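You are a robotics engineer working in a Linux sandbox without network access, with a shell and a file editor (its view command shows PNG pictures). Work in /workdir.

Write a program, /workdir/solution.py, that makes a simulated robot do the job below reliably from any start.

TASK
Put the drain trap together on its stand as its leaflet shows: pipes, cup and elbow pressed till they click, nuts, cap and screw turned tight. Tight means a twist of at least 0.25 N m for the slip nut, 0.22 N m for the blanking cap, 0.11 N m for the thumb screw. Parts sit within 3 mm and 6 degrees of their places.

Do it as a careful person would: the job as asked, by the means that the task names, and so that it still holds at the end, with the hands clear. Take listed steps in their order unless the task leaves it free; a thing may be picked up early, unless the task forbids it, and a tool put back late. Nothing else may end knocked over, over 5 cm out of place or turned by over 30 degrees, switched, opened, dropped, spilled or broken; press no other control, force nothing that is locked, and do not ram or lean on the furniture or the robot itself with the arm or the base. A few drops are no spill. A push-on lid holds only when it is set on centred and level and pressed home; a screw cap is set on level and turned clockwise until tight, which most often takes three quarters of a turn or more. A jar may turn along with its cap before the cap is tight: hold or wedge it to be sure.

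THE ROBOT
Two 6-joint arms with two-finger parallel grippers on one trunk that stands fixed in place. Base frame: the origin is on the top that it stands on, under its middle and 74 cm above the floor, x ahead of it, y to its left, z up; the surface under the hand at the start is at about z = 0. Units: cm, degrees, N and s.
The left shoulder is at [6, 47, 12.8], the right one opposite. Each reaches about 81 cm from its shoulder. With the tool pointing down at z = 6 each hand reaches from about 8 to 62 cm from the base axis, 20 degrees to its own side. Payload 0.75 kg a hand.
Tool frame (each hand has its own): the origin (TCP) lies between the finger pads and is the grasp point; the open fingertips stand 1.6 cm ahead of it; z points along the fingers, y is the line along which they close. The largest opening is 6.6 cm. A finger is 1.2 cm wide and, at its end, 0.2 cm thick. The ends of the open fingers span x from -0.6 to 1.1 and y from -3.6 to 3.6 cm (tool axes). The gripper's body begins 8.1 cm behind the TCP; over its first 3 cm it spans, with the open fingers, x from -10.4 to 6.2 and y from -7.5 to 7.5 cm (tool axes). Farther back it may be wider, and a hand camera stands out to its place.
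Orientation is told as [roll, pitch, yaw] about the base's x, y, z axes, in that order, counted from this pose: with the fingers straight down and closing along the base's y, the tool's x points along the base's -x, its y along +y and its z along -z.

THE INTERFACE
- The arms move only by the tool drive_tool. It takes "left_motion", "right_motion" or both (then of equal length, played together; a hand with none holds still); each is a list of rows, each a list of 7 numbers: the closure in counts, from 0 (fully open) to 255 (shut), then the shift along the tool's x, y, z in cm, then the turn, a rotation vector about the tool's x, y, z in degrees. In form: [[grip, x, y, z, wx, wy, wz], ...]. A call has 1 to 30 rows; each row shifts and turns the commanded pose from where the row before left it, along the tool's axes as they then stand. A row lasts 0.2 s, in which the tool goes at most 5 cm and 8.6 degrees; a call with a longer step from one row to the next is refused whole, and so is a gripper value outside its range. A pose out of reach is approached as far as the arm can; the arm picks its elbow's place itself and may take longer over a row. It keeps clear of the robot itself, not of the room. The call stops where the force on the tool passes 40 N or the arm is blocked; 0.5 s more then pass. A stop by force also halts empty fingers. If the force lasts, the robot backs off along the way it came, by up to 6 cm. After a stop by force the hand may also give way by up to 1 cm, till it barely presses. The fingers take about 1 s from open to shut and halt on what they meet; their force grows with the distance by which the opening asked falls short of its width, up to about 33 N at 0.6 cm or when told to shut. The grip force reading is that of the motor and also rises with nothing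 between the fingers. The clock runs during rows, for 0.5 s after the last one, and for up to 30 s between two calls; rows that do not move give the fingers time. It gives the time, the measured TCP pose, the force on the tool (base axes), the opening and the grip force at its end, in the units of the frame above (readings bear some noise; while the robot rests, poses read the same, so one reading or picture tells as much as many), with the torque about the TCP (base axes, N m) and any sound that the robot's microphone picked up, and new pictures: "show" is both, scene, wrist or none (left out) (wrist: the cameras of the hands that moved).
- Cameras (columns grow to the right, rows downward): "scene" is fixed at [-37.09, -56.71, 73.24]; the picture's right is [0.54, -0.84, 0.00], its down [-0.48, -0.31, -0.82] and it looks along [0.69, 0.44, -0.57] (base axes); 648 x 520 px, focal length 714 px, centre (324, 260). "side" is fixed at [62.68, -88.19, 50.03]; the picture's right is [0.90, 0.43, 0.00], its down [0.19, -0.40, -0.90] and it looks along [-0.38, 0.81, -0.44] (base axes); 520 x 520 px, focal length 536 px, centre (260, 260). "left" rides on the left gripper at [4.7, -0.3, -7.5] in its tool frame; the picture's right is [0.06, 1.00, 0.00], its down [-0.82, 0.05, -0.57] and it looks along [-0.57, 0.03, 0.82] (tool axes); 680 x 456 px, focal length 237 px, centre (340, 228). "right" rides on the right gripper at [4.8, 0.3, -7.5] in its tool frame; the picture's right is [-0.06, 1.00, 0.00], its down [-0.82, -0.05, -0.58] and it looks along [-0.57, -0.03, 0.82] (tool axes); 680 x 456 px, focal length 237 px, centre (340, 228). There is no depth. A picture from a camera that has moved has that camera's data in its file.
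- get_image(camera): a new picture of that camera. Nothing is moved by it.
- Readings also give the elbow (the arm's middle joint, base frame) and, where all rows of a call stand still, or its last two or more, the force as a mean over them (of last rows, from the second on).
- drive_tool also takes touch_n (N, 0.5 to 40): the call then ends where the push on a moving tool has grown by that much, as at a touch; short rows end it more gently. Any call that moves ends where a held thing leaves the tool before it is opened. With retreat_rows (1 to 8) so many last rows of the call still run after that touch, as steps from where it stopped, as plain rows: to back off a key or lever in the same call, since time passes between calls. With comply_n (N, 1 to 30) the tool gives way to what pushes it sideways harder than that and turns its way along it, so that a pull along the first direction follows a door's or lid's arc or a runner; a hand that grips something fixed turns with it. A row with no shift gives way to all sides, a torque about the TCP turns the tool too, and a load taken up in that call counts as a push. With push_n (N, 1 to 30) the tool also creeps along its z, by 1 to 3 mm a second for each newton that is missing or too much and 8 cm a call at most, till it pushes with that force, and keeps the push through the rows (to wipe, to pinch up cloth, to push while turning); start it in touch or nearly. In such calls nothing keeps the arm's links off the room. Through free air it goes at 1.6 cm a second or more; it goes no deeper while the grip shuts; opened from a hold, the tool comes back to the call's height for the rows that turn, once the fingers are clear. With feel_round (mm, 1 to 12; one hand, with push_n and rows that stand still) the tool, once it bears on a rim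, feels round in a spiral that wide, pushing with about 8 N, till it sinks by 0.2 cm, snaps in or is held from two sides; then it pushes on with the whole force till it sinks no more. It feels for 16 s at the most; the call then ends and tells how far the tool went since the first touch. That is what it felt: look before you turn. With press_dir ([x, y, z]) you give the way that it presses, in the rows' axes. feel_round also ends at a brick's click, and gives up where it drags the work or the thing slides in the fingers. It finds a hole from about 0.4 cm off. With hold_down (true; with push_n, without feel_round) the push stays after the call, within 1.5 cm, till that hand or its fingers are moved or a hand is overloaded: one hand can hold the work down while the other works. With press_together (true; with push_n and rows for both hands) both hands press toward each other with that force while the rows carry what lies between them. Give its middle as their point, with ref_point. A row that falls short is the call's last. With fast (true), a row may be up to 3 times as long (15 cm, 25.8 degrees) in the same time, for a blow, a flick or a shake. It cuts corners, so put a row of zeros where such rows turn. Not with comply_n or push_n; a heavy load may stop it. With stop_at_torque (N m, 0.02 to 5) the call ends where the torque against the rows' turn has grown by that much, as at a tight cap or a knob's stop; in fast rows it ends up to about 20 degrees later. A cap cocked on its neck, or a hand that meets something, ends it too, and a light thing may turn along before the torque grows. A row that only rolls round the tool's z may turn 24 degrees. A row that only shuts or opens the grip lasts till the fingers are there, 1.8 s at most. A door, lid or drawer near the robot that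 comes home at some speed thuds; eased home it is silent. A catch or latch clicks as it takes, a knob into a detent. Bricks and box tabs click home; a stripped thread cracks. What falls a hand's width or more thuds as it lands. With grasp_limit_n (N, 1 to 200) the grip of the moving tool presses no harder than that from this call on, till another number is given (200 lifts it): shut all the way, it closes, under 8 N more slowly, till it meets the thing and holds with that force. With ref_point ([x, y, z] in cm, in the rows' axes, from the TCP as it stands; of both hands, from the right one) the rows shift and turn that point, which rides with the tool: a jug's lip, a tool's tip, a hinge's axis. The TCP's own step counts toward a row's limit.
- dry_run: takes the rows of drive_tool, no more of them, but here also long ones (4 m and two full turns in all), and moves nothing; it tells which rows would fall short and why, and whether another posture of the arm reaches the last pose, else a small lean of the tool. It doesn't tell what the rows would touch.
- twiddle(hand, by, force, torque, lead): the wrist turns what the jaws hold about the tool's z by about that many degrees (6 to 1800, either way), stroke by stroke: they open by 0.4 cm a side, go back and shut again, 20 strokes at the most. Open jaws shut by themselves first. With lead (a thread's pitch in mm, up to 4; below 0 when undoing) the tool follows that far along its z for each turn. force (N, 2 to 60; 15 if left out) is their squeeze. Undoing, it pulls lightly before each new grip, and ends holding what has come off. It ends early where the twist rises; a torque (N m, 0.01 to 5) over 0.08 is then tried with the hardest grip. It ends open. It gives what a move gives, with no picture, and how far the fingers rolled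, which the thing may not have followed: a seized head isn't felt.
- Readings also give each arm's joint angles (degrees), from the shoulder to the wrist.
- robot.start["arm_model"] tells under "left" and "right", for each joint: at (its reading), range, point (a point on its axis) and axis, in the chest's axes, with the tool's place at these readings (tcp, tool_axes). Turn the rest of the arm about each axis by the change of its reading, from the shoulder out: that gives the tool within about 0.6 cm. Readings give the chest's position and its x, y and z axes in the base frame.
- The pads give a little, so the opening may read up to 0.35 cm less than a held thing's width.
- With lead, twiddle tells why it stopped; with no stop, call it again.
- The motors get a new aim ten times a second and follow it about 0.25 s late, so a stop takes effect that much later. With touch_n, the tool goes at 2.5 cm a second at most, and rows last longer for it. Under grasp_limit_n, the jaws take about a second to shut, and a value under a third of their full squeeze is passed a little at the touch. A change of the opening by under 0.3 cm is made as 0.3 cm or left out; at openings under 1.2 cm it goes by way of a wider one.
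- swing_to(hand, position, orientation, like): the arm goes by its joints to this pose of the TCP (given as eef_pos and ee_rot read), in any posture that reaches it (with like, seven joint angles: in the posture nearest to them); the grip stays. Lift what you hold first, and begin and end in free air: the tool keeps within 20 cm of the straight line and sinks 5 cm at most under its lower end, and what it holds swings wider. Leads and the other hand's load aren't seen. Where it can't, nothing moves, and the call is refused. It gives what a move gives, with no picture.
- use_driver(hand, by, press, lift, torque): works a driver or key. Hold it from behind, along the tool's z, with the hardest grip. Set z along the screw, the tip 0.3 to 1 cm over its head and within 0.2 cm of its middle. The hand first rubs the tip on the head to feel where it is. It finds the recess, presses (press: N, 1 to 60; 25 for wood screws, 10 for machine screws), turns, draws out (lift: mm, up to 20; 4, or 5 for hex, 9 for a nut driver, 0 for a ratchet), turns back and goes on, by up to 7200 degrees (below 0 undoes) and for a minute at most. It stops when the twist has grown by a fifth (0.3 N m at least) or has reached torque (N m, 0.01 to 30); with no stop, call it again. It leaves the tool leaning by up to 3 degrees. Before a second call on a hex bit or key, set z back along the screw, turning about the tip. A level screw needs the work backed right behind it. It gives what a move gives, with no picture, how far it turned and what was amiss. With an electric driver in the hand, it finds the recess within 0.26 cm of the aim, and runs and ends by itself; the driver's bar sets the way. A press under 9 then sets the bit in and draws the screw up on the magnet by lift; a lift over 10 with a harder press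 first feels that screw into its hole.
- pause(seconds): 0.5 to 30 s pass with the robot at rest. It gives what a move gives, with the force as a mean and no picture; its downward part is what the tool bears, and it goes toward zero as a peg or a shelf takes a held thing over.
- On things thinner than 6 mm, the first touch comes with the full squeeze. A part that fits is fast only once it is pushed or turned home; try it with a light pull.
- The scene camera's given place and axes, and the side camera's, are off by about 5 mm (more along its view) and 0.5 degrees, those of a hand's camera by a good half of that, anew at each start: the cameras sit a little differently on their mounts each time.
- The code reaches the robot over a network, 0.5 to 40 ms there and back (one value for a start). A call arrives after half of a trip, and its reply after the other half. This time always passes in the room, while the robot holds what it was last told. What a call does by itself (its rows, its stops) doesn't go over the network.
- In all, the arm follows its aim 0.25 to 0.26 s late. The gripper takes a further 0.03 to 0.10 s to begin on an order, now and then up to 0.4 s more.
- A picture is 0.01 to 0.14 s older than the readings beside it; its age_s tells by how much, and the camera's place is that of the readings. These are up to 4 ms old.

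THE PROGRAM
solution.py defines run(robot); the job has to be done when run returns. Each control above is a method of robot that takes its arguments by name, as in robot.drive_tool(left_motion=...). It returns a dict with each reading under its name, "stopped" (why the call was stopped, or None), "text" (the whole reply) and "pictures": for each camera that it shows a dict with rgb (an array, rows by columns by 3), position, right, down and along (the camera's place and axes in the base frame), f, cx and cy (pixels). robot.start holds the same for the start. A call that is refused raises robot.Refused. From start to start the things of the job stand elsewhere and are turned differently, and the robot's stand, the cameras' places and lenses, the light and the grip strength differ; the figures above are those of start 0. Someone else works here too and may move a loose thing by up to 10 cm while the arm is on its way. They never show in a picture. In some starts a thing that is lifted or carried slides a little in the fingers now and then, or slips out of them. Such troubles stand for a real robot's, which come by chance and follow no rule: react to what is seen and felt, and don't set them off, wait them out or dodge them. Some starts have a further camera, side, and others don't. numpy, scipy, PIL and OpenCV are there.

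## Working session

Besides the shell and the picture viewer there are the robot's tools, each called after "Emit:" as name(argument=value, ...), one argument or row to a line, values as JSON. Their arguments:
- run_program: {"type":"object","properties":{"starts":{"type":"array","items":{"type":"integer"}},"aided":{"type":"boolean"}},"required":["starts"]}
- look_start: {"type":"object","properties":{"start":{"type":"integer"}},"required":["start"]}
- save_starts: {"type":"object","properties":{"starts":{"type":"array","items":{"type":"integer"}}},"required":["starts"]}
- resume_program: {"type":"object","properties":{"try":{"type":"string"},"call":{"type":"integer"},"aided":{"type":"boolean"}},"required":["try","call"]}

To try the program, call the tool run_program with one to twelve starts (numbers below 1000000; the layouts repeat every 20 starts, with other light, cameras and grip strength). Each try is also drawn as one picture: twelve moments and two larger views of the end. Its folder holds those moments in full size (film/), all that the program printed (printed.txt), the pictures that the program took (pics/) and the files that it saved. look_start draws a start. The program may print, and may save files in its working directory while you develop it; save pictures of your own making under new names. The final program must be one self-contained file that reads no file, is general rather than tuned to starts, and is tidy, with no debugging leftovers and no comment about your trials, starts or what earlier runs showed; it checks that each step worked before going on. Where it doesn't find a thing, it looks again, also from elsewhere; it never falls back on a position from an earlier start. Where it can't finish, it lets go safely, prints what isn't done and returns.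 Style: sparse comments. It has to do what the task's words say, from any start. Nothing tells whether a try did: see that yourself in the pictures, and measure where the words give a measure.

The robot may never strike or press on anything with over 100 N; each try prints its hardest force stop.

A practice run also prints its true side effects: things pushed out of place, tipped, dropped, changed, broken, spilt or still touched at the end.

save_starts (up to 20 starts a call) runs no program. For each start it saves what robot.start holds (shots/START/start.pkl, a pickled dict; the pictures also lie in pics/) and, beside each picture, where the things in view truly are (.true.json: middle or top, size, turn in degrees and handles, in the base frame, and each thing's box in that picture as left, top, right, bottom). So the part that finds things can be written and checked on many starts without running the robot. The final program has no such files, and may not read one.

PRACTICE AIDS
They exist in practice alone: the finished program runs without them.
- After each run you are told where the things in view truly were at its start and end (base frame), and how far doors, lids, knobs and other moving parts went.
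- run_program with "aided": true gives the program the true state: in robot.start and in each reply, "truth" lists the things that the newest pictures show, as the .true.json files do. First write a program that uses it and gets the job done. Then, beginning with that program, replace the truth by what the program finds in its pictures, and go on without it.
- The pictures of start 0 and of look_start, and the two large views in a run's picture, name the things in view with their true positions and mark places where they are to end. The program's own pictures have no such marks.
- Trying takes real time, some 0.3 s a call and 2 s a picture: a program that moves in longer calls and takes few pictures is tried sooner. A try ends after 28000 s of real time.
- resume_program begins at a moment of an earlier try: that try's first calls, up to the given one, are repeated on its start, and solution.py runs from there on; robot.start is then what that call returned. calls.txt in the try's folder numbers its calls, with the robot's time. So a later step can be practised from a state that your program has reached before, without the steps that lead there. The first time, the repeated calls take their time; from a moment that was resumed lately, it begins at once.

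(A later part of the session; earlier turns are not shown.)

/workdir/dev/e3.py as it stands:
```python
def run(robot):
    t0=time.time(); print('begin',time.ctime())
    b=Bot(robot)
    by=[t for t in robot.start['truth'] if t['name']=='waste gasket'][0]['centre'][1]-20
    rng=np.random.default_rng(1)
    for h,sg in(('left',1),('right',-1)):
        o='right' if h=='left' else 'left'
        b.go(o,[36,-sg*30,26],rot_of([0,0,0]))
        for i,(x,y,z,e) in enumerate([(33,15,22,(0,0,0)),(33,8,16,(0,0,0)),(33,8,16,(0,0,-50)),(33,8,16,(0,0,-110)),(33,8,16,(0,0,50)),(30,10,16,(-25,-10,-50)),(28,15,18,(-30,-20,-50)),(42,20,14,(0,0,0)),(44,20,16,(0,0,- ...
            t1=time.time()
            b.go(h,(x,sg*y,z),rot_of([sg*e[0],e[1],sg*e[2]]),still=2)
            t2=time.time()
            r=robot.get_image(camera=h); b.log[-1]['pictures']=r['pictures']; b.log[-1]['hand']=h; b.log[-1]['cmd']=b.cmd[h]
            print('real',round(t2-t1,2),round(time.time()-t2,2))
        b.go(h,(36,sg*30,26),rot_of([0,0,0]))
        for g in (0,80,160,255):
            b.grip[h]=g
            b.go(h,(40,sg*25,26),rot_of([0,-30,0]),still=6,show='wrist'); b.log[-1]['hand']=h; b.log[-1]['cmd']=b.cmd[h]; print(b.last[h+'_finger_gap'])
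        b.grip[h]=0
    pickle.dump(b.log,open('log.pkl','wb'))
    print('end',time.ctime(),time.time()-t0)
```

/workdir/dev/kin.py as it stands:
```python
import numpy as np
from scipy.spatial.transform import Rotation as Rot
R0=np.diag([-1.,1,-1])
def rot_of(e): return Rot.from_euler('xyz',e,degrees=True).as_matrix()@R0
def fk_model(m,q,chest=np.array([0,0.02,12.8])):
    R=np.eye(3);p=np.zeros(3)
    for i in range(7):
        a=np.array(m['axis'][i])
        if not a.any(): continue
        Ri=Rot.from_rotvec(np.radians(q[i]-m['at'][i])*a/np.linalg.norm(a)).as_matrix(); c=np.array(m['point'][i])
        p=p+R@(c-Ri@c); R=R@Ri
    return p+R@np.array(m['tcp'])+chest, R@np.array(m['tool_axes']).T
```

```bash
cd /workdir; ls runs; grep -a -e begin -e '^end' runs/00[4-7]*/printed.txt; grep -a real runs/004*/printed.txt | tr '\n' ' '; grep -a -c stopped runs/00[4-7]*/printed.txt
```

```text
002_start0
003_start3
004_start11
004_start13
004_start3
004_start7
runs/004_start11/printed.txt:begin Sat Dec 26 06:46:25 2026
runs/004_start11/printed.txt:end Sat Dec 26 06:48:47 2026 142.17234539985657
runs/004_start13/printed.txt:begin Sat Dec 26 06:46:27 2026
runs/004_start13/printed.txt:end Sat Dec 26 06:48:49 2026 142.29640889167786
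runs/004_start3/printed.txt:begin Sat Dec 26 06:46:29 2026
runs/004_start3/printed.txt:end Sat Dec 26 06:48:55 2026 146.58790755271912
runs/004_start7/printed.txt:begin Sat Dec 26 06:46:27 2026
runs/004_start7/printed.txt:end Sat Dec 26 06:48:48 2026 141.24831700325012
runs/004_start11/printed.txt:real 1.5 1.5 runs/004_start11/printed.txt:real 2.16 1.01 runs/004_start11/printed.txt:real 3.14 1.69 runs/004_start11/printed.txt:real 3.29 1.58 runs/004_start11/printed.txt:real 6.84 1.4 runs/004_start11/printed.txt:real 4.74 1.43 runs/004_start11/printed.txt:real 1.79 1.65 runs/004_start11/printed.txt:real 3.57 0.93 runs/004_start11/printed.txt:real 4.46 1.33 runs/004_start11/printed.txt:real 2.03 1.02 runs/004_start11/printed.txt:real 4.53 1.42 runs/004_start11/printed.txt:real 3.26 1.0 runs/004_start11/printed.txt:real 2.3 1.02 runs/004_start11/printed.txt:real 3.0 1.78 runs/004_start11/printed.txt:real 3.64 1.19 runs/004_start11/printed.txt:real 7.06 1.48 runs/004_start11/printed.txt:real 4.58 0.98 runs/004_start11/printed.txt:real 1.59 1.31 runs/004_start11/printed.txt:real 3.54 0.88 runs/004_start11/printed.txt:real 4.2 1.36 runs/004_start11/printed.txt:real 2.04 1.03 runs/004_start11/printed.txt:real 4.39 1.33 runs/004_start13/printed.txt:real 1.86 1.2 runs/004_start13/printed.txt:real 2.0 1.45 runs/004_start13/printed.txt:real 2.99 1.25 runs/004_start13/printed.txt:real 3.19 2.1 runs/004_start13/printed.txt:real 6.09 1.4 runs/004_start13/printed.txt:real 4.76 1.46 runs/004_start13/printed.txt:real 1.63 1.96 runs/004_start13/printed.txt:real 3.29 0.94 runs/004_start13/printed.txt:real 4.39 1.51 runs/004_start13/printed.txt:real 2.11 1.06 runs/004_start13/printed.txt:real 4.27 1.5 runs/004_start13/printed.txt:real 3.35 1.22 runs/004_start13/printed.txt:real 2.07 1.1 runs/004_start13/printed.txt:real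 3.34 1.98 runs/004_start13/printed.txt:real 3.61 1.21 runs/004_start13/printed.txt:real 6.58 1.71 runs/004_start13/printed.txt:real 4.76 1.06 runs/004_start13/printed.txt:real 1.68 1.43 runs/004_start13/printed.txt:real 3.24 1.13 runs/004_start13/printed.txt:real 4.09 1.37 runs/004_start13/printed.txt:real 2.09 1.11 runs/004_start13/printed.txt:real 4.36 1.4 runs/004_start3/printed.txt:real 1.84 1.01 runs/004_start3/printed.txt:real 2.64 1.28 runs/004_start3/printed.txt:real 3.77 1.22 runs/004_start3/printed.txt:real 4.0 1.9 runs/004_start3/printed.txt:real 8.11 1.31 runs/004_start3/printed.txt:real 5.93 1.62 runs/004_start3/printed.txt:real 2.09 1.79 runs/004_start3/printed.txt:real 4.15 0.93 runs/004_start3/printed.txt:real 4.05 1.3 runs/004_start3/printed.txt:real 2.02 0.91 runs/004_start3/printed.txt:real 4.58 1.42 runs/004_start3/printed.txt:real 3.7 1.15 runs/004_start3/printed.txt:real 2.1 1.23 runs/004_start3/printed.txt:real 3.11 1.44 runs/004_start3/printed.txt:real 3.24 1.08 runs/004_start3/printed.txt:real 6.45 1.39 runs/004_start3/printed.txt:real 4.81 1.09 runs/004_start3/printed.txt:real 1.5 1.35 runs/004_start3/printed.txt:real 3.41 1.02 runs/004_start3/printed.txt:real 3.96 1.2 runs/004_start3/printed.txt:real 2.08 0.99 runs/004_start3/printed.txt:real 4.19 1.23 runs/004_start7/printed.txt:real 1.39 1.23 runs/004_start7/printed.txt:real 2.19 1.06 runs/004_start7/printed.txt:real 3.07 1.87 runs/004_start7/printed.txt:real 3.22 1.72 runs/004_start7/printed.txt:real 6.41 1.36 runs/004_start7/printed.txt:real 4.79 1.39 runs/004_start7/printed.txt:real 1.68 1.63 runs/004_start7/printed.txt:real 3.42 0.92 runs/004_start7/printed.txt:real 4.3 1.42 runs/004_start7/printed.txt:real 2.05 1.06 runs/004_start7/printed.txt:real 4.45 1.43 runs/004_start7/printed.txt:real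 3.1 1.04 runs/004_start7/printed.txt:real 2.12 1.15 runs/004_start7/printed.txt:real 3.01 2.4 runs/004_start7/printed.txt:real 3.52 1.2 runs/004_start7/printed.txt:real 6.71 1.52 runs/004_start7/printed.txt:real 4.54 1.03 runs/004_start7/printed.txt:real 1.65 1.35 runs/004_start7/printed.txt:real 3.44 0.99 runs/004_start7/printed.txt:real 4.15 1.28 runs/004_start7/printed.txt:real 2.07 1.09 runs/004_start7/printed.txt:real 4.27 1.33 runs/004_start11/printed.txt:0
runs/004_start13/printed.txt:0
runs/004_start3/printed.txt:0
runs/004_start7/printed.txt:0
```

```bash
cd /workdir; python3 -c "
import pickle,numpy as np
from PIL import Image
L=pickle.load(open('runs/004_start3/log.pkl','rb'))
P=[r for r in L if r.get('hand')=='right'][-4:]
W=Image.new('RGB',(1360,912))
for i,r in enumerate(P):
    a=(255*(r['pictures']['right']['rgb']/255.)**0.6).astype(np.uint8)
    W.paste(Image.fromarray(a),((i%2)*680,(i//2)*456))
W.resize((1904,1277),Image.LANCZOS).save('v/a.png')
"
```

```text
(no output)
```

View /workdir/v/a.png

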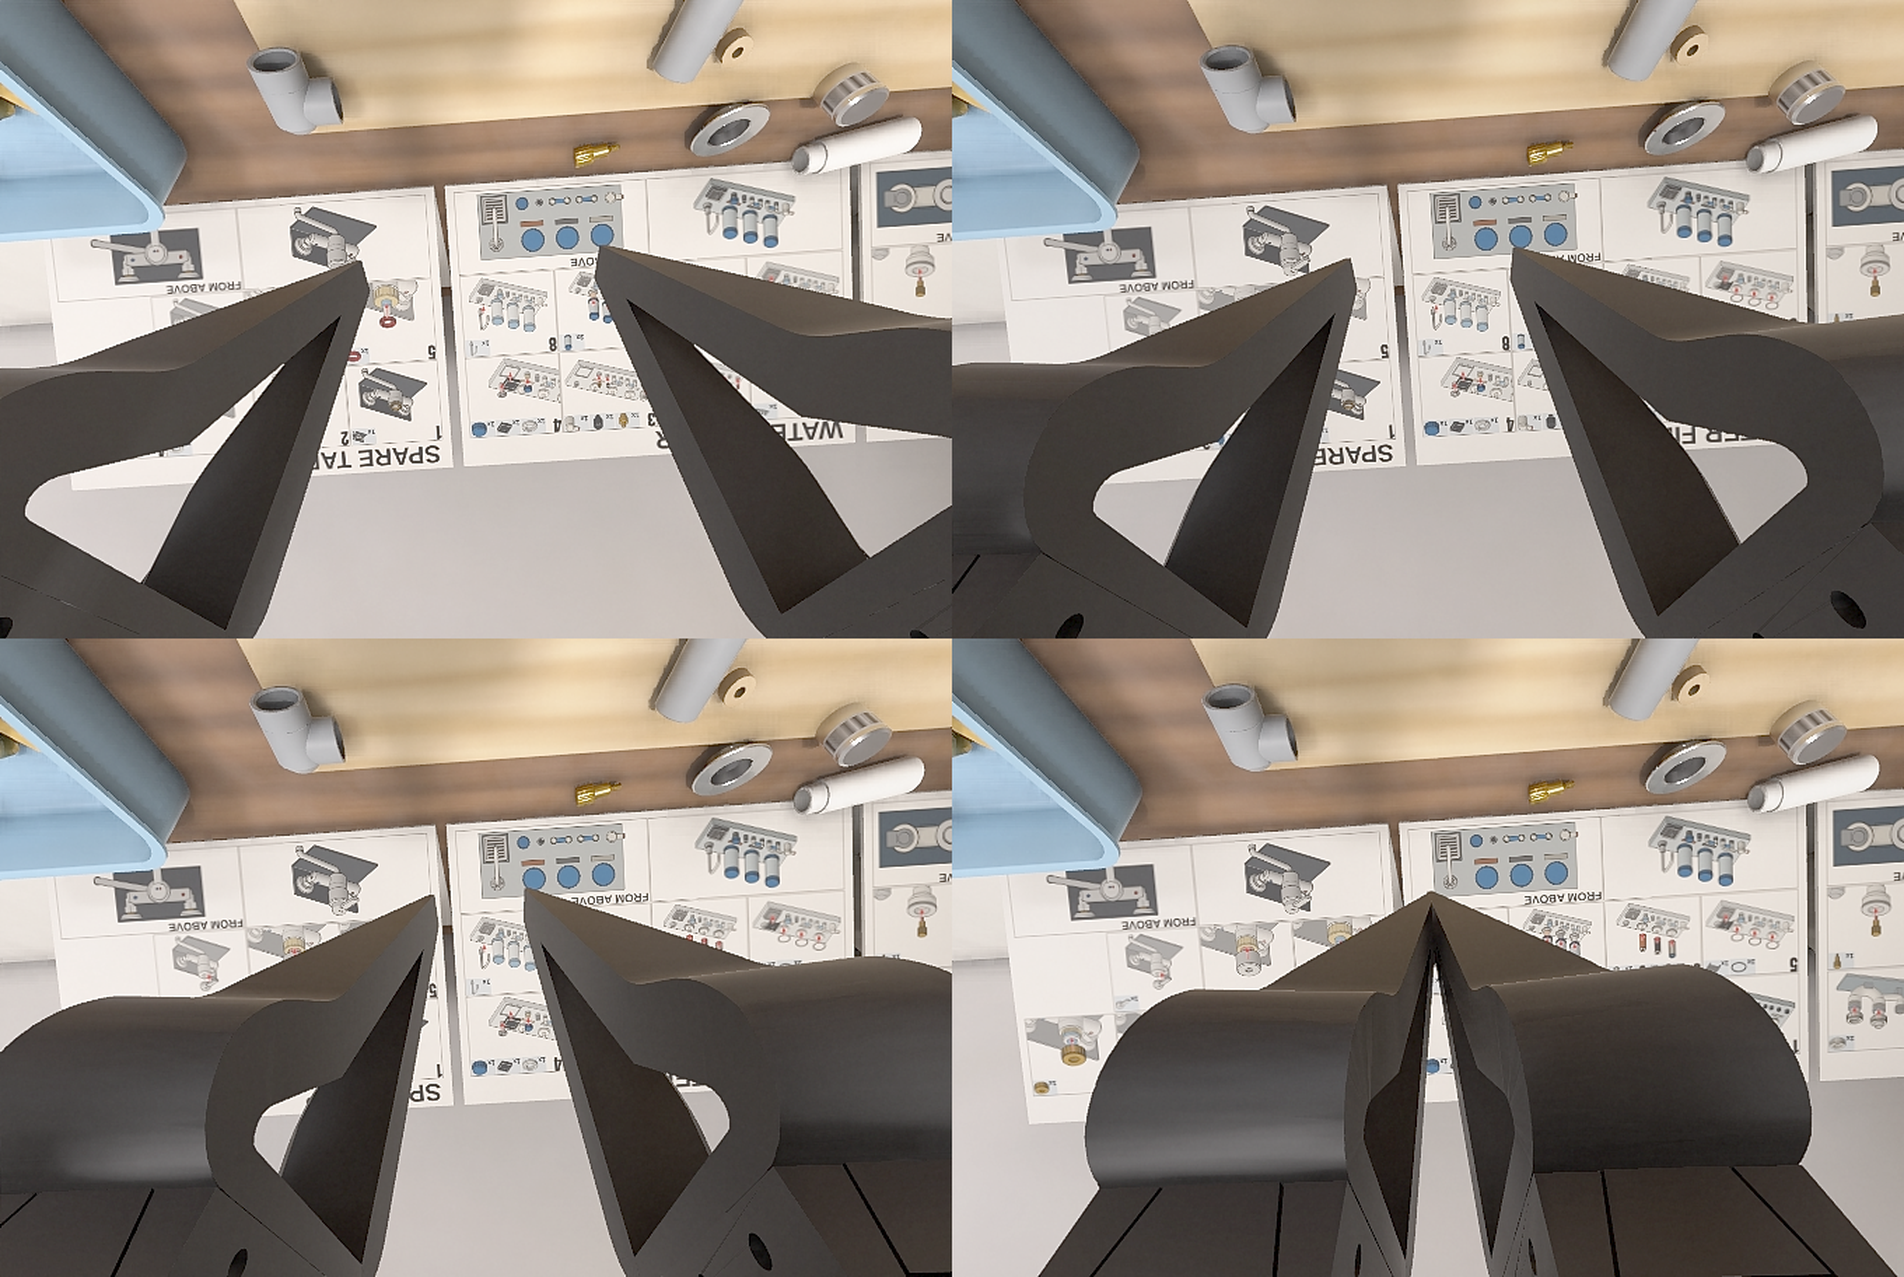

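```bash
mkdir -p /workdir/src; cd /workdir; cat > src/a_geom.py <<'E'
"""Assembles the drain trap on its stand in the order of its leaflet. Units: cm, radians, N."""
import math
import os

for _name in ("OMP_NUM_THREADS", "OPENBLAS_NUM_THREADS"):
    os.environ.setdefault(_name, "1")

import cv2
import numpy as np

cv2.setNumThreads(1)
DEG = math.pi / 180
EX, EY, EZ = np.eye(3)
HANDS = ("left", "right")


class Trouble(Exception):
    """A step did not work; the caller may try again."""


# ---------------------------------------------------------------- geometry

def norm(v):
    return float(np.linalg.norm(v))


def unit(v):
    return np.asarray(v, float) / max(norm(v), 1e-12)


def cross(a, b):
    return np.array([a[1] * b[2] - a[2] * b[1], a[2] * b[0] - a[0] * b[2], a[0] * b[1] - a[1] * b[0]])


def angle(a, b):
    return math.atan2(norm(cross(a, b)), float(np.dot(a, b)))


def wrap(a):
    return (a + math.pi) % (2 * math.pi) - math.pi


def rot(v):
    return cv2.Rodrigues(np.asarray(v, float))[0]


def rotvec(R):
    v = np.array([R[2, 1] - R[1, 2], R[0, 2] - R[2, 0], R[1, 0] - R[0, 1]]) / 2
    c = (np.trace(R) - 1) / 2
    if c < -0.9:
        return cv2.Rodrigues(np.ascontiguousarray(R))[0].ravel()
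    return unit(v) * math.atan2(norm(v), c)


def align(a, b):
    """The least rotation that takes direction a to direction b."""
    axis = cross(a, b)
    if norm(axis) < 1e-9:
        axis = cross(a, EX if abs(a[0]) < 0.8 else EY)
    return rot(unit(axis) * angle(a, b))


def pose(p=(0, 0, 0), R=None):
    T = np.eye(4)
    T[:3, 3] = p
    if R is not None:
        T[:3, :3] = R
    return T


def inv(T):
    return pose(-T[:3, :3].T @ T[:3, 3], T[:3, :3].T)


def apply(T, X):
    return np.asarray(X, float) @ T[:3, :3].T + T[:3, 3]


def shifted(T, v):
    return pose(T[:3, 3] + v, T[:3, :3])


def twist(d, centre):
    """The motion that turns by d[3:] about centre and shifts by d[:3]."""
    R = rot(d[3:])
    return pose(centre + d[:3] - R @ centre, R)


def untwist(T, centre):
    return np.r_[apply(T, centre) - centre, rotvec(T[:3, :3])]


def apart(A, B):
    return norm(A[:3, 3] - B[:3, 3]), norm(rotvec(A[:3, :3].T @ B[:3, :3]))


def spread(shift, turn, R=None):
    """A pose covariance from deviations (cm and degrees) along the axes R."""
    C = np.diag(np.r_[np.ones(3) * shift, np.ones(3) * turn * DEG] ** 2)
    if R is not None:
        B = np.kron(np.eye(2), R)
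        C = B @ C @ B.T
    return C
E
cat > src/b_shapes.py <<'E'


# ---------------------------------------------------------------- shapes

class Lathe:
    """A turned solid about z. Its outline lists (radius, height[, edge weight]), outside going up."""

    def __init__(self, outline, at=None):
        self.at = np.eye(4) if at is None else at
        self.weight = np.array([p[2] if len(p) > 2 else 1.0 for p in outline])
        self.a = np.array([p[:2] for p in outline], float)
        self.b = np.roll(self.a, -1, 0)
        d = self.b - self.a
        self.normal = np.c_[d[:, 1], -d[:, 0]] / np.linalg.norm(d, axis=1)[:, None]
        self.out = self.normal + np.roll(self.normal, 1, 0)
        self.real = np.maximum(self.a[:, 0], self.b[:, 0]) > 0
        a, d = self.a[self.real], d[self.real]
        dz = np.where(np.abs(d[:, 1]) < 1e-3, 1e-3, d[:, 1])
        self.slope = d[:, 0] / dz
        self.base = a[:, 0] - self.slope * a[:, 1]
        self.low, self.high = np.minimum(a[:, 1], a[:, 1] + dz), np.maximum(a[:, 1], a[:, 1] + dz)
        self.centre = np.array([0, 0, (self.a[:, 1].min() + self.a[:, 1].max()) / 2])
        self.radius = np.hypot(self.a[:, 0], self.a[:, 1] - self.centre[2]).max() + 0.01

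    def hit(self, o, d):
        k, r = self.slope, self.base + self.slope * o[2]
        dz = d[:, 2:]
        A = (d[:, :1] ** 2 + d[:, 1:2] ** 2) - (k * dz) ** 2 + 1e-12
        B = (d[:, :1] * o[0] + d[:, 1:2] * o[1]) - k * r * dz
        D = B * B - A * (o[0] ** 2 + o[1] ** 2 - r * r)
        root = np.sqrt(np.maximum(D, 0))
        best = np.full(len(d), np.inf)
        for t in ((-B - root) / A, (root - B) / A):
            z = o[2] + t * dz
            best = np.minimum(best, np.where((D > 0) & (t > 0) & (z >= self.low) & (z <= self.high), t, np.inf).min(1))
        return best

    def edges(self, eye, step):
        """Points, tangents, outward nudges and weights of the rims and of the outline seen from eye."""
        parts = []
        for (r, z), out, w in zip(self.a, self.out, self.weight):
            if r > 0 and w > 0:
                n = int(min(max(2 * math.pi * r / step, 10), 72))
                th = np.arange(n) * (2 * math.pi / n)
                c, s, one = np.cos(th), np.sin(th), np.ones(n)
                parts.append(np.stack([r * c, r * s, z * one, -s, c, 0 * one, out[0] * c, out[0] * s, out[1] * one, w * one], 1))
        rho, facing = max(math.hypot(eye[0], eye[1]), 1e-6), math.atan2(eye[1], eye[0])
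        for a, b, n in zip(self.a, self.b, self.normal):
            length = math.hypot(*(b - a))
            if n[0] < 0.2 or length < 0.5 * step or a[0] + b[0] == 0:
                continue
            c = (a[0] - n[1] * (eye[2] - a[1]) / n[0]) / rho
            if abs(c) < 1:
                m = int(min(max(length / step, 1), 30))
                rz = a + ((np.arange(m) + 0.5) / m)[:, None] * (b - a)
                t = (b - a) / length
                for th in (facing - math.acos(c), facing + math.acos(c)):
                    c1, s1 = math.cos(th), math.sin(th)
                    rest = np.tile([t[0] * c1, t[0] * s1, t[1], n[0] * c1, n[0] * s1, n[1], 1.0], (m, 1))
                    parts.append(np.column_stack([rz[:, 0] * c1, rz[:, 0] * s1, rz[:, 1], rest]))
        return np.concatenate(parts) if parts else np.zeros((0, 10))


class Box:
    """A block between two corners; top, foot and sides weight its edges."""

    def __init__(self, low, high, top=1.0, foot=0.5, sides=0.0, at=None):
        self.at = np.eye(4) if at is None else at
        self.low, self.high = np.array(low, float), np.array(high, float)
        self.weights = top, foot, sides
        self.centre = (self.low + self.high) / 2
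        self.radius = norm(self.high - self.low) / 2 + 0.01

    def hit(self, o, d):
        d = np.where(np.abs(d) < 1e-9, 1e-9, d)
        a, b = (self.low - o) / d, (self.high - o) / d
        near, far = np.minimum(a, b).max(1), np.maximum(a, b).min(1)
        return np.where((near < far) & (near > 0), near, np.inf)

    def edges(self, eye, step):
        half, parts = (self.high - self.low) / 2, []
        for i, j, k in ((0, 1, 2), (1, 0, 2), (2, 0, 1)):
            n = int(min(max(half[i] / step, 2), 60))
            for sj in (-1, 1):
                for sk in (-1, 1):
                    w = self.weights[2 if i == 2 else 0 if sk > 0 else 1]
                    if w > 0:
                        e = np.zeros((n, 10))
                        e[:, i] = half[i] * ((np.arange(n) + 0.5) * 2 / n - 1)
                        e[:, j], e[:, k] = sj * half[j], sk * half[k]
                        e[:, :3] += self.centre
                        e[:, 3 + i], e[:, 6 + j], e[:, 6 + k], e[:, 9] = 1, sj, sk, w
                        parts.append(e)
        return np.concatenate(parts) if parts else np.zeros((0, 10))


def rod(a, b, r, w=0.0):
    a, b = np.array(a, float), np.array(b, float)
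    n = norm(b - a)
    return Lathe([(0, 0), (r, 0, w), (r, n, w), (0, n)], pose(a, align(EZ, b - a)))


def place(shapes, T):
    return [(s, T @ s.at) for s in shapes]


def cast(solids, eye, d):
    """For rays eye + t * d, the least t at which each meets one of the placed shapes."""
    t = np.full(len(d), np.inf)
    dd = np.einsum("ij,ij->i", d, d)
    for shape, T in solids:
        c = T[:3, :3] @ shape.centre + T[:3, 3] - eye
        near = np.flatnonzero(c @ c - (d @ c) ** 2 / dd < shape.radius ** 2)
        if len(near):
            t[near] = np.minimum(t[near], shape.hit((eye - T[:3, 3]) @ T[:3, :3], d[near] @ T[:3, :3]))
    return t
E
cat > dev/fing.py <<'E'
import pickle,numpy as np,cv2,sys
sys.path.insert(0,'dev')
from kin import rot_of
np.set_printoptions(precision=3,suppress=True,linewidth=150)
# triangulate hand-picked corners, right hand of start 3
L=pickle.load(open('runs/004_start3/log.pkl','rb'))
P=[r for r in L if r.get('hand')=='right'][-4:]
r=P[0];p=r['pictures']['right'];R=rot_of(r['right_ee_rot']);o=R.T@(p['position']-np.array(r['right_eef_pos']))
Rc=R.T@np.c_[p['right'],p['down'],p['along']]
print(o,Rc.T)
for r in L:
    if r.get('hand'):
        h=r['hand'];p2=r['pictures'][h];R=rot_of(r[h+'_ee_rot']);print(h,R.T@(p2['position']-np.array(r[h+'_eef_pos'])),(R.T@np.c_[p2['right'],p2['down'],p2['along']]).T.ravel()) if r in (L[1],L[3]) or False else 0
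def tri(obs):
    A=np.zeros((3,3));b=np.zeros(3)
    for (gap,side,u,v) in obs:
        d=Rc@np.array([(u/1.4-340)/237.3,(v/1.4-228)/237.3,1]);d/=np.linalg.norm(d)
        oo=o.copy();oo[1]=oo[1]*side-gap/2;d[1]*=side
        M=np.eye(3)-np.outer(d,d);A+=M;b+=M@oo
    return np.linalg.solve(A,b)
G=[6.6,4.51,2.5,0]
def S(side,*uv): return [(g,side,u-(952 if i%2 else 0),v-(638 if i>1 else 0)) for i,(g,x) in enumerate(zip(G,uv)) if x for u,v in [x]]
print('A',tri(S(-1,(362,261),(1350,259),(434,895),(1430,892))),tri(S(1,(599,246),(1514,248),(526,889),(1432,892))))
print('B',tri(S(-1,(369,292),(1355,290),(437,926),None)),tri(S(1,(596,277),(1512,280),(525,920),None)))
print('C',tri(S(-1,(266,615),(1278,608),(384,1243),None)),tri(S(1,(738,592),(1626,592),(613,1234),None)))
print('win tip',tri(S(-1,(340,316),(1334,312),(421,952),None)),tri(S(1,(628,299),(1535,302),(541,944),None)))
print('win base',tri(S(-1,(228,629),(1248,627),(362,1263),None)),tri(S(1,(781,612),(1660,615),(635,1256),None)))
print('win far',tri(S(-1,(25,513),(1093,508),(254,1142),None)),tri(S(1,None,(1808,478),(730,1122),None)))
print('knee',tri(S(-1,(178,371),(1210,364),(335,1000),None)),tri(S(1,(800,335),(1668,343),(632,982),None)))
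print('bulge',tri(S(-1,None,(1024,500),(205,1135),(1345,1130))),tri(S(1,None,(1884,470),(780,1110),(1532,1120))))
print('bulge out',tri(S(-1,None,None,None,(1085,1135))+S(1,None,None,None,(1811,1110))))
print('meet',tri(S(-1,(0,368) and None,(1073,363),(205,997),(1258,990))),tri(S(1,None,(1822,325),(765,964),(1612,972))))
E
sed -i 's/ if r in (L\[1\],L\[3\]) or False else 0/ if False else 0/' dev/fing.py; python3 dev/fing.py
```

```text
[ 4.711  0.246 -7.581] [[-0.06   0.998 -0.002]
 [-0.817 -0.05  -0.574]
 [-0.573 -0.033  0.819]]
A [ 0.86  -0.086  1.084] [0.883 0.155 1.094]
B [-0.128 -0.05   1.045] [-0.027  0.156  0.974]
C [-2.517  0.528 -5.753] [-2.391  0.868 -5.676]
win tip [ 0.202  0.129 -0.702] [ 0.367  0.29  -0.901]
win base [-1.768  0.6   -6.142] [-1.631  0.897 -6.133]
win far [ 1.899  0.576 -6.16 ] [ 1.922  0.917 -6.123]
knee [ 1.968  0.449 -4.447] [ 1.948  0.798 -4.359]
bulge [ 2.544  0.445 -6.423] [ 2.53   0.816 -6.393]
bulge out [-1.706  7.139 -4.101]
meet [ 2.262  1.895 -4.607] [ 2.315  2.152 -4.616]
```

```bash
cd /workdir; cat > src/c_fit.py <<'E'


# ---------------------------------------------------------------- pictures and edge fitting

class View:
    """One picture with its camera's pose T; free marks the pixels that no finger covers."""

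    def __init__(self, picture, T=None):
        self.rgb = picture["rgb"]
        self.f, self.c = picture["f"], np.array([picture["cx"], picture["cy"]]) - 0.5
        if T is None:
            u, _, vt = np.linalg.svd(np.column_stack([picture[k] for k in ("right", "down", "along")]))
            T = pose(picture["position"], u @ vt)
        self.T = T
        self.free = np.zeros(self.rgb.shape[:2], np.uint8)
        self.free[2:-2, 2:-2] = 1
        self._tensor = self._maps = None

    @property
    def eye(self):
        return self.T[:3, 3]

    def project(self, X):
        P = (np.asarray(X) - self.eye) @ self.T[:3, :3]
        return P[..., :2] / np.maximum(P[..., 2:], 0.3) * self.f + self.c, P[..., 2]

    def rays(self, uv):
        uv = np.asarray(uv, float)
        return np.concatenate([(uv - self.c) / self.f, np.ones(uv.shape[:-1] + (1,))], -1) @ self.T[:3, :3].T

    def on_level(self, uv, z):
        d = self.rays(uv)
        return self.eye + d * (z - self.eye[2]) / np.minimum(d[..., 2:], -1e-3)

    def look_up(self, image, uv):
        ij = np.clip(np.rint(uv).astype(int), 0, [image.shape[1] - 1, image.shape[0] - 1])
        return image[ij[..., 1], ij[..., 0]]

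    def tensor(self):
        if self._tensor is None:
            img = cv2.GaussianBlur(np.sqrt(self.rgb.astype(np.float32) + 40) * 26, (0, 0), 0.6)
            gx, gy = (cv2.Scharr(img, -1, i, 1 - i, scale=1 / 32) for i in (1, 0))
            mean = np.full((1, 3), 1 / 3, np.float32)
            self._tensor = cv2.merge([cv2.transform(a * b, mean) for a, b in ((gx, gx), (gx, gy), (gy, gy))])
        return self._tensor

    def maps(self):
        """Half-size maps of how near an edge of each of eight directions is."""
        if self._maps is None:
            J = self.tensor()
            a, b = J[..., 0] - J[..., 2], 2 * J[..., 1]
            size = np.sqrt(a * a + b * b)
            ridge = size > 0.75 * cv2.dilate(size, np.ones((3, 3), np.uint8))
            strength = (size / (size + 40) * ridge * self.free).astype(np.float32)
            a, b = a / (size + 1e-6), b / (size + 1e-6)
            maps = []
            for k in range(8):
                m = strength * np.clip(3 * (a * math.cos(k * math.pi / 4) + b * math.sin(k * math.pi / 4)) - 1.8, 0, 1)
                m = cv2.dilate(m, np.ones((3, 3), np.uint8))[::2, ::2]
                maps.append(np.maximum(m, 0.6 * cv2.dilate(m, np.ones((3, 3), np.uint8))))
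            self._maps = np.array(maps)
        return self._maps

    def lighten(self):
        self._tensor = self._maps = None

    def edges(self, solids, blockers=(), step=3.0):
        """The visible edge points of placed shapes: places, tangents and weights."""
        found = []
        for shape, T in solids:
            eye = (self.eye - T[:3, 3]) @ T[:3, :3]
            e = shape.edges(eye, step * max(norm(eye - shape.centre), 6) / self.f)
            e[:, :9] = (e[:, :9].reshape(-1, 3) @ T[:3, :3].T).reshape(-1, 9)
            e[:, :3] += T[:3, 3]
            found.append(e)
        e = np.concatenate(found)
        uv, depth = self.project(e[:, :3])
        e = e[(depth > 2) & (self.look_up(self.free, uv) > 0)]
        e = e[cast(list(solids) + list(blockers), self.eye, e[:, :3] + 0.012 * e[:, 6:9] - self.eye) > 0.999]
        return e[:, :3], e[:, 3:6], e[:, 9]

    def lines(self, X, tangent, centre):
        """Pixels, edge normals, and how the pixels move with a twist about centre."""
        uv, depth = self.project(X)
        R = self.T[:3, :3]
        G = (R.T[None, :2] * self.f - (uv - self.c)[:, :, None] * R[:, 2]) / depth[:, None, None]
        t = np.einsum("nij,nj->ni", G, tangent)
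        n = np.c_[-t[:, 1], t[:, 0]] / (np.linalg.norm(t, axis=1)[:, None] + 1e-9)
        return uv, n, np.concatenate([G, np.cross((X - centre)[:, None], G)], 2)

    def peaks(self, uv, n, reach):
        """Offsets and strengths of the four best edges along each normal."""
        d = np.arange(-reach - 1, reach + 2, dtype=np.float32)
        at = (uv[:, None] + d[:, None] * n[:, None]).astype(np.float32)
        J = cv2.remap(self.tensor(), at, None, cv2.INTER_LINEAR, borderMode=cv2.BORDER_REPLICATE)
        nx, ny = n[:, :1], n[:, 1:]
        across = J[..., 0] * nx * nx + 2 * J[..., 1] * nx * ny + J[..., 2] * ny * ny
        g = np.sqrt(np.maximum(across, 0))
        clean = np.maximum(3 * across - 2 * (J[..., 0] + J[..., 2]), 0)[:, 1:-1]
        a, b, c = g[:, :-2], g[:, 1:-1], g[:, 2:]
        strength = ((b >= a) & (b > c)) * clean / (clean + 25) * (0.6 + 0.4 * clean / (clean + 300))
        strength = strength * cv2.remap(self.free, at, None, cv2.INTER_NEAREST)[:, 1:-1]
        offset = d[1:-1] + np.clip(0.5 * (c - a) / np.maximum(2 * b - a - c, 1e-6), -0.5, 0.5)
        best = np.argsort(-strength, 1)[:, :4]
        return np.take_along_axis(offset, best, 1), np.take_along_axis(strength, best, 1)


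class Fit:
    def __init__(self, T, C=None, score=0.0, count=0, cost=0.0):
        self.T, self.C, self.score, self.count, self.cost = T, C, score, count, cost


def refine(views, edges_of, T, C, start=None, reach=6, rounds=3):
    """Moves a model from start till its edges lie on the pictures'; (T, C) is what was known before."""
    centre, info = T[:3, 3].copy(), np.linalg.inv(C)
    now = T if start is None else start
    fit = Fit(now, C)
    for left in range(rounds, 0, -1):
        rows = []
        for view in views:
            X, tangent, w = edges_of(view, now)
            if len(X):
                uv, n, G = view.lines(X, tangent, centre)
                rows.append((np.einsum("ni,nij->nj", n, G), w, *view.peaks(uv, n, 3 + (reach if left > 1 else 0))))
        if not rows:
            return Fit(now, C)
        J, w, offset, strength = (np.concatenate(a) for a in zip(*rows))
        gone, d = untwist(now @ inv(T), centre), np.zeros(6)
        widest = max(0.5 * reach * (left - 1) / max(rounds - 1, 1), 1.0)
        for sigma in np.geomspace(widest, max(0.5 * widest, 0.7), 5):
            r = offset - (J @ d)[:, None]
            like = strength * np.exp(-0.5 * (r / sigma) ** 2)
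            share = like / (0.15 + like.sum(1, keepdims=True)) * (w / (2.0 * sigma ** 2 + 1.0))[:, None]
            H = info + (J * share.sum(1)[:, None]).T @ J
            d = np.linalg.solve(H, J.T @ (share * offset).sum(1) - info @ gone)
        now = twist(d, centre) @ now
        match = (strength * np.exp(-0.5 * (offset - (J @ d)[:, None]) ** 2)).max(1)
        fit = Fit(now, np.linalg.inv(H), float(match @ w / w.sum()), float(w.sum()), float((gone + d) @ info @ (gone + d)))
    return fit


def search(views, edges_of, T, C, tries=1500, keep=3, reach=4):
    """Like refine, for a model that may lie many pixels off: samples the uncertainty first."""
    centre, rng = T[:3, 3], np.random.default_rng(0)
    root, tables = np.linalg.cholesky(C), []
    for view in views:
        X, tangent, w = edges_of(view, T)
        if len(X):
            k = np.linspace(0, len(X) - 1, min(len(X), 220)).astype(int)
            uv, n, G = view.lines(X[k], tangent[k], centre)
            way = np.rint(np.arctan2(n[:, 1], n[:, 0]) * 8 / math.pi).astype(int) % 8
            tables.append((view.maps(), way, (uv / 2 + 0.5).astype(np.float32), (G @ root / 2).astype(np.float32),
                           w[k] * len(X) / len(k)))
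    if not tables:
        return Fit(T, C)
    total = sum(t[4].sum() for t in tables)

    def merit(Z):
        value = 0
        for maps, way, uv, G, w in tables:
            ij = ((G.reshape(-1, 6) @ Z.T.astype(np.float32)).reshape(len(G), 2, -1) + uv[:, :, None]).astype(np.int32)
            value = value + w @ maps[way[:, None], np.clip(ij[:, 1], 0, maps.shape[1] - 1), np.clip(ij[:, 0], 0, maps.shape[2] - 1)]
        return value / total - 0.004 * (Z * Z).sum(1)

    G = np.concatenate([t[3] for t in tables]).reshape(-1, 6)
    value, vectors = np.linalg.eigh(G.T @ G * 2 / len(G))
    pixels = 2 * np.sqrt(np.maximum(value, 1e-9))
    Z = rng.normal(size=(tries, 6)) * np.where(pixels > 2.5, 1.2, 0) @ vectors.T
    Z[0] = 0
    for jitter in (3.0, 2.0, 1.2):
        Z = Z[np.argsort(-merit(Z))[:40]]
        steps = rng.normal(size=(400, 6)) * np.minimum(jitter / pixels, 0.5) @ vectors.T
        Z = np.r_[Z, np.repeat(Z, 10, 0) + steps]
    chosen = []
    for z in Z[np.argsort(-merit(Z))[:120]]:
        if len(chosen) < keep and all(norm((z - other) @ vectors * pixels) > 3.5 for other in chosen):
            chosen.append(z)
    fits = [refine(views, edges_of, T, C, twist(root @ z, centre) @ T, reach) for z in chosen]
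    return max(fits, key=lambda fit: fit.score - 0.003 * fit.cost)


def edges_for(shapes, blockers=(), step=3.0):
    return lambda view, T: view.edges(place(shapes, T), blockers, step)
E
cat > dev/dv.py <<'E'
import pickle,json,glob,sys,time
import numpy as np,cv2
from scipy.spatial.transform import Rotation as Rot
np.set_printoptions(precision=3,suppress=True,linewidth=170)
def load(*names):
    g={}
    for n in names:
        for f in sorted(glob.glob(f'/workdir/src/{n}*.py')): exec(compile(open(f).read(),f,'exec'),g)
    return g
def tool_read(r,h):
    T=np.eye(4);T[:3,:3]=Rot.from_euler('xyz',r[h+'_ee_rot'],degrees=True).as_matrix()@np.diag([-1.,1,-1]);T[:3,3]=r[h+'_eef_pos'];return T
def draw(view,sets,scale=2,crop=None,gamma=1):
    im=view.rgb
    if gamma!=1: im=(255*(im/255.)**gamma).astype(np.uint8)
    x0,y0,x1,y1=crop or (0,0,im.shape[1],im.shape[0])
    x0,y0,x1,y1=map(int,(x0,y0,x1,y1))
    im=cv2.copyMakeBorder(im,400,400,400,400,cv2.BORDER_CONSTANT)[y0+400:y1+400,x0+400:x1+400]
    im=cv2.resize(im,None,fx=scale,fy=scale,interpolation=cv2.INTER_CUBIC)
    cols=[(0,255,0),(255,0,255),(255,0,0),(0,255,255),(255,255,0)]
    for i,X in enumerate(sets):
        if len(X)==0: continue
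        uv=(view.project(X)[0]+0.5-[x0,y0])*scale-0.5
        for u,v in uv:
            if abs(u)<1e4 and abs(v)<1e4: cv2.circle(im,(int(round(u*8)),int(round(v*8))),7,cols[i%5],-1,cv2.LINE_8,3)
    return im
def sheet(ims,out,cols=3,labels=None):
    h=max(i.shape[0] for i in ims);w=max(i.shape[1] for i in ims)
    W=np.zeros((h*((len(ims)+cols-1)//cols),w*min(cols,len(ims)),3),np.uint8)
    for k,im in enumerate(ims):
        y,x=(k//cols)*h,(k%cols)*w;W[y:y+im.shape[0],x:x+im.shape[1]]=im
        if labels:
            cv2.putText(W,str(labels[k]),(x+3,y+13),0,0.45,(0,0,0),3);cv2.putText(W,str(labels[k]),(x+3,y+13),0,0.45,(255,255,0),1)
    cv2.imwrite(out,W[...,::-1])
E
cat > dev/fing2.py <<'E'
from dv import *
globals().update(load('a','b','c'))
from scipy.optimize import least_squares
# mean camera mounts
M={h:[] for h in HANDS}
S=[pickle.load(open(f'shots/{s}/start.pkl','rb')) for s in range(20)]
for d in S:
    for h in HANDS: M[h].append(inv(tool_read(d,h))@View(d['pictures'][h]).T)
for h in HANDS:
    print(h,np.mean([m[:3,3] for m in M[h]],0),np.std([m[:3,3] for m in M[h]],0),np.mean([rotvec(m[:3,:3]) for m in M[h]],0),np.std([rotvec(m[:3,:3]) for m in M[h]],0)/DEG)
groups=[]
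for s,d in enumerate(S):
    for h in HANDS:
        rs=[d]
        if s in(3,7,11,13): rs+=[r for r in pickle.load(open(f'runs/004_start{s}/log.pkl','rb')) if r.get('hand')==h][-4:]
        vs=[]
        for r in rs:
            v=View(r['pictures'][h],M[h][s]);v.gap=r[h+'_finger_gap'];vs.append(v)
        groups.append(vs)
P=np.array([[0.87,0.03,1.09],[-0.08,0.05,1.0],[-0.2,0.08,0.65],[-2.35,0.67,-5.4],[0.92,0.2,0.9],[2.0,1.6,-3.4]])
def ed(P):
    def f(v,T):
        X=[];t=[]
        for sd in(-1,1):
            for i,n,lo in((0,10,.15),(2,40,0),(4,30,0)):
                if i==0 and v.gap<2: continue
                if i==2 and v.gap<2: continue
                a,b=[(p+[0,v.gap/2,0])*[1,sd,1] for p in P[i:i+2]]
                s=np.linspace(lo,1-lo,n)[:,None];X.append(a+s*(b-a));t.append(np.tile(unit(b-a),(n,1)))
        X=np.concatenate(X);return apply(T,X),np.concatenate(t)@T[:3,:3].T,np.ones(len(X))
    return f
C=spread(0.35,0.3)
Ts=[search(vs,ed(P),pose((4.7,0,-7.5))@pose((-4.7,0,7.5)),spread(0.4,0.3)).T for vs in groups]
for it in range(4):
    fits=[refine(vs,ed(P),np.eye(4),C,T,reach=3) for vs,T in zip(groups,Ts)];Ts=[f.T for f in fits]
    D=np.array([untwist(T,np.zeros(3)) for T in Ts]);print('score',np.mean([f.score for f in fits]),min(f.score for f in fits),D.mean(0),D.std(0))
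    m=twist(D.mean(0)*[1,0,1,0,1,0],np.zeros(3));P=apply(m,P);Ts=[T@inv(m) for T in Ts]
    obs=[]
    for vs,T in zip(groups,Ts):
        for v in vs:
            X,t,w=ed(P)(v,T);uv,n,G=v.lines(X,t,np.zeros(3));o,s=v.peaks(uv,n,3);ok=s[:,0]>.5
            obs.append((v,T,uv+n*o[:,:1],n,ok))
    def res(x):
        Q=x[:18].reshape(-1,3)
        return np.concatenate([((v.project(ed(Q)(v,T)[0])[0]-u)*n).sum(1)[ok]*(2 if v.gap<6 else 1) for v,T,u,n,ok in obs]+[(Q-P).ravel()*10])
    r=least_squares(res,P.ravel(),loss='soft_l1',f_scale=.4,max_nfev=4);P=r.x.reshape(-1,3);print(P.round(3).tolist(),np.median(np.abs(r.fun)))
print(np.round([f.score for f in fits],2))
ims=[draw(v,[ed(P)(v,T)[0]],2,(180,150,500,330),.6) for v,T in [(groups[0][0],Ts[0]),(groups[33][0],Ts[33]),(groups[6][1],Ts[6]),(groups[6][2],Ts[6]),(groups[7][3],Ts[7]),(groups[7][4],Ts[7])]]
sheet(ims,'v/a.png')
E
python3 dev/fing2.py
```

```text
left [ 4.755 -0.289 -7.546] [0.028 0.021 0.011] [-0.49  -0.462  1.46 ] [0.077 0.065 0.044]
right [ 4.755  0.278 -7.563] [0.041 0.048 0.021] [-0.469 -0.498  1.574] [0.064 0.069 0.05 ]
score 0.8071353198983457 0.6725883776039319 [-0.07   0.002  0.642  0.     0.008 -0.001] [0.182 0.2   0.25  0.003 0.002 0.005]
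[[0.816, 0.034, 1.638], [-0.137, 0.007, 1.573], [-0.218, 0.042, 1.274], [-2.403, 0.645, -4.762], [0.931, 0.048, 1.504], [1.835, 1.76, -2.741]] 0.1789670301208519
score 0.8488096094495242 0.6789385929008889 [-0.001  0.002  0.004  0.     0.    -0.001] [0.179 0.199 0.247 0.003 0.002 0.004]
[[0.818, 0.012, 1.575], [-0.136, -0.002, 1.546], [-0.192, 0.025, 1.267], [-2.378, 0.632, -4.769], [0.953, -0.01, 1.5], [1.813, 1.82, -2.732]] 0.13830060028135238
score 0.8434550419704901 0.6806510646339958 [-0.     0.002  0.     0.    -0.    -0.001] [0.179 0.198 0.245 0.003 0.002 0.004]
[[0.818, 0.007, 1.562], [-0.136, -0.007, 1.533], [-0.182, 0.019, 1.262], [-2.373, 0.629, -4.771], [0.96, -0.028, 1.494], [1.807, 1.837, -2.727]] 0.13391114641738694
score 0.8427434848932827 0.6796874159267886 [-0.     0.002 -0.001  0.    -0.    -0.001] [0.178 0.198 0.245 0.003 0.002 0.004]
[[0.818, 0.005, 1.557], [-0.136, -0.009, 1.527], [-0.178, 0.017, 1.26], [-2.373, 0.629, -4.772], [0.961, -0.029, 1.493], [1.806, 1.839, -2.727]] 0.13278982291026026
[0.73 0.87 0.8  0.86 0.84 0.89 0.88 0.9  0.82 0.91 0.81 0.87 0.84 0.82 0.87 0.89 0.83 0.86 0.84 0.87 0.84 0.85 0.86 0.86 0.78 0.91 0.82 0.85 0.68 0.87 0.85 0.9  0.77
 0.84 0.84 0.87 0.85 0.77 0.84 0.84]
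```

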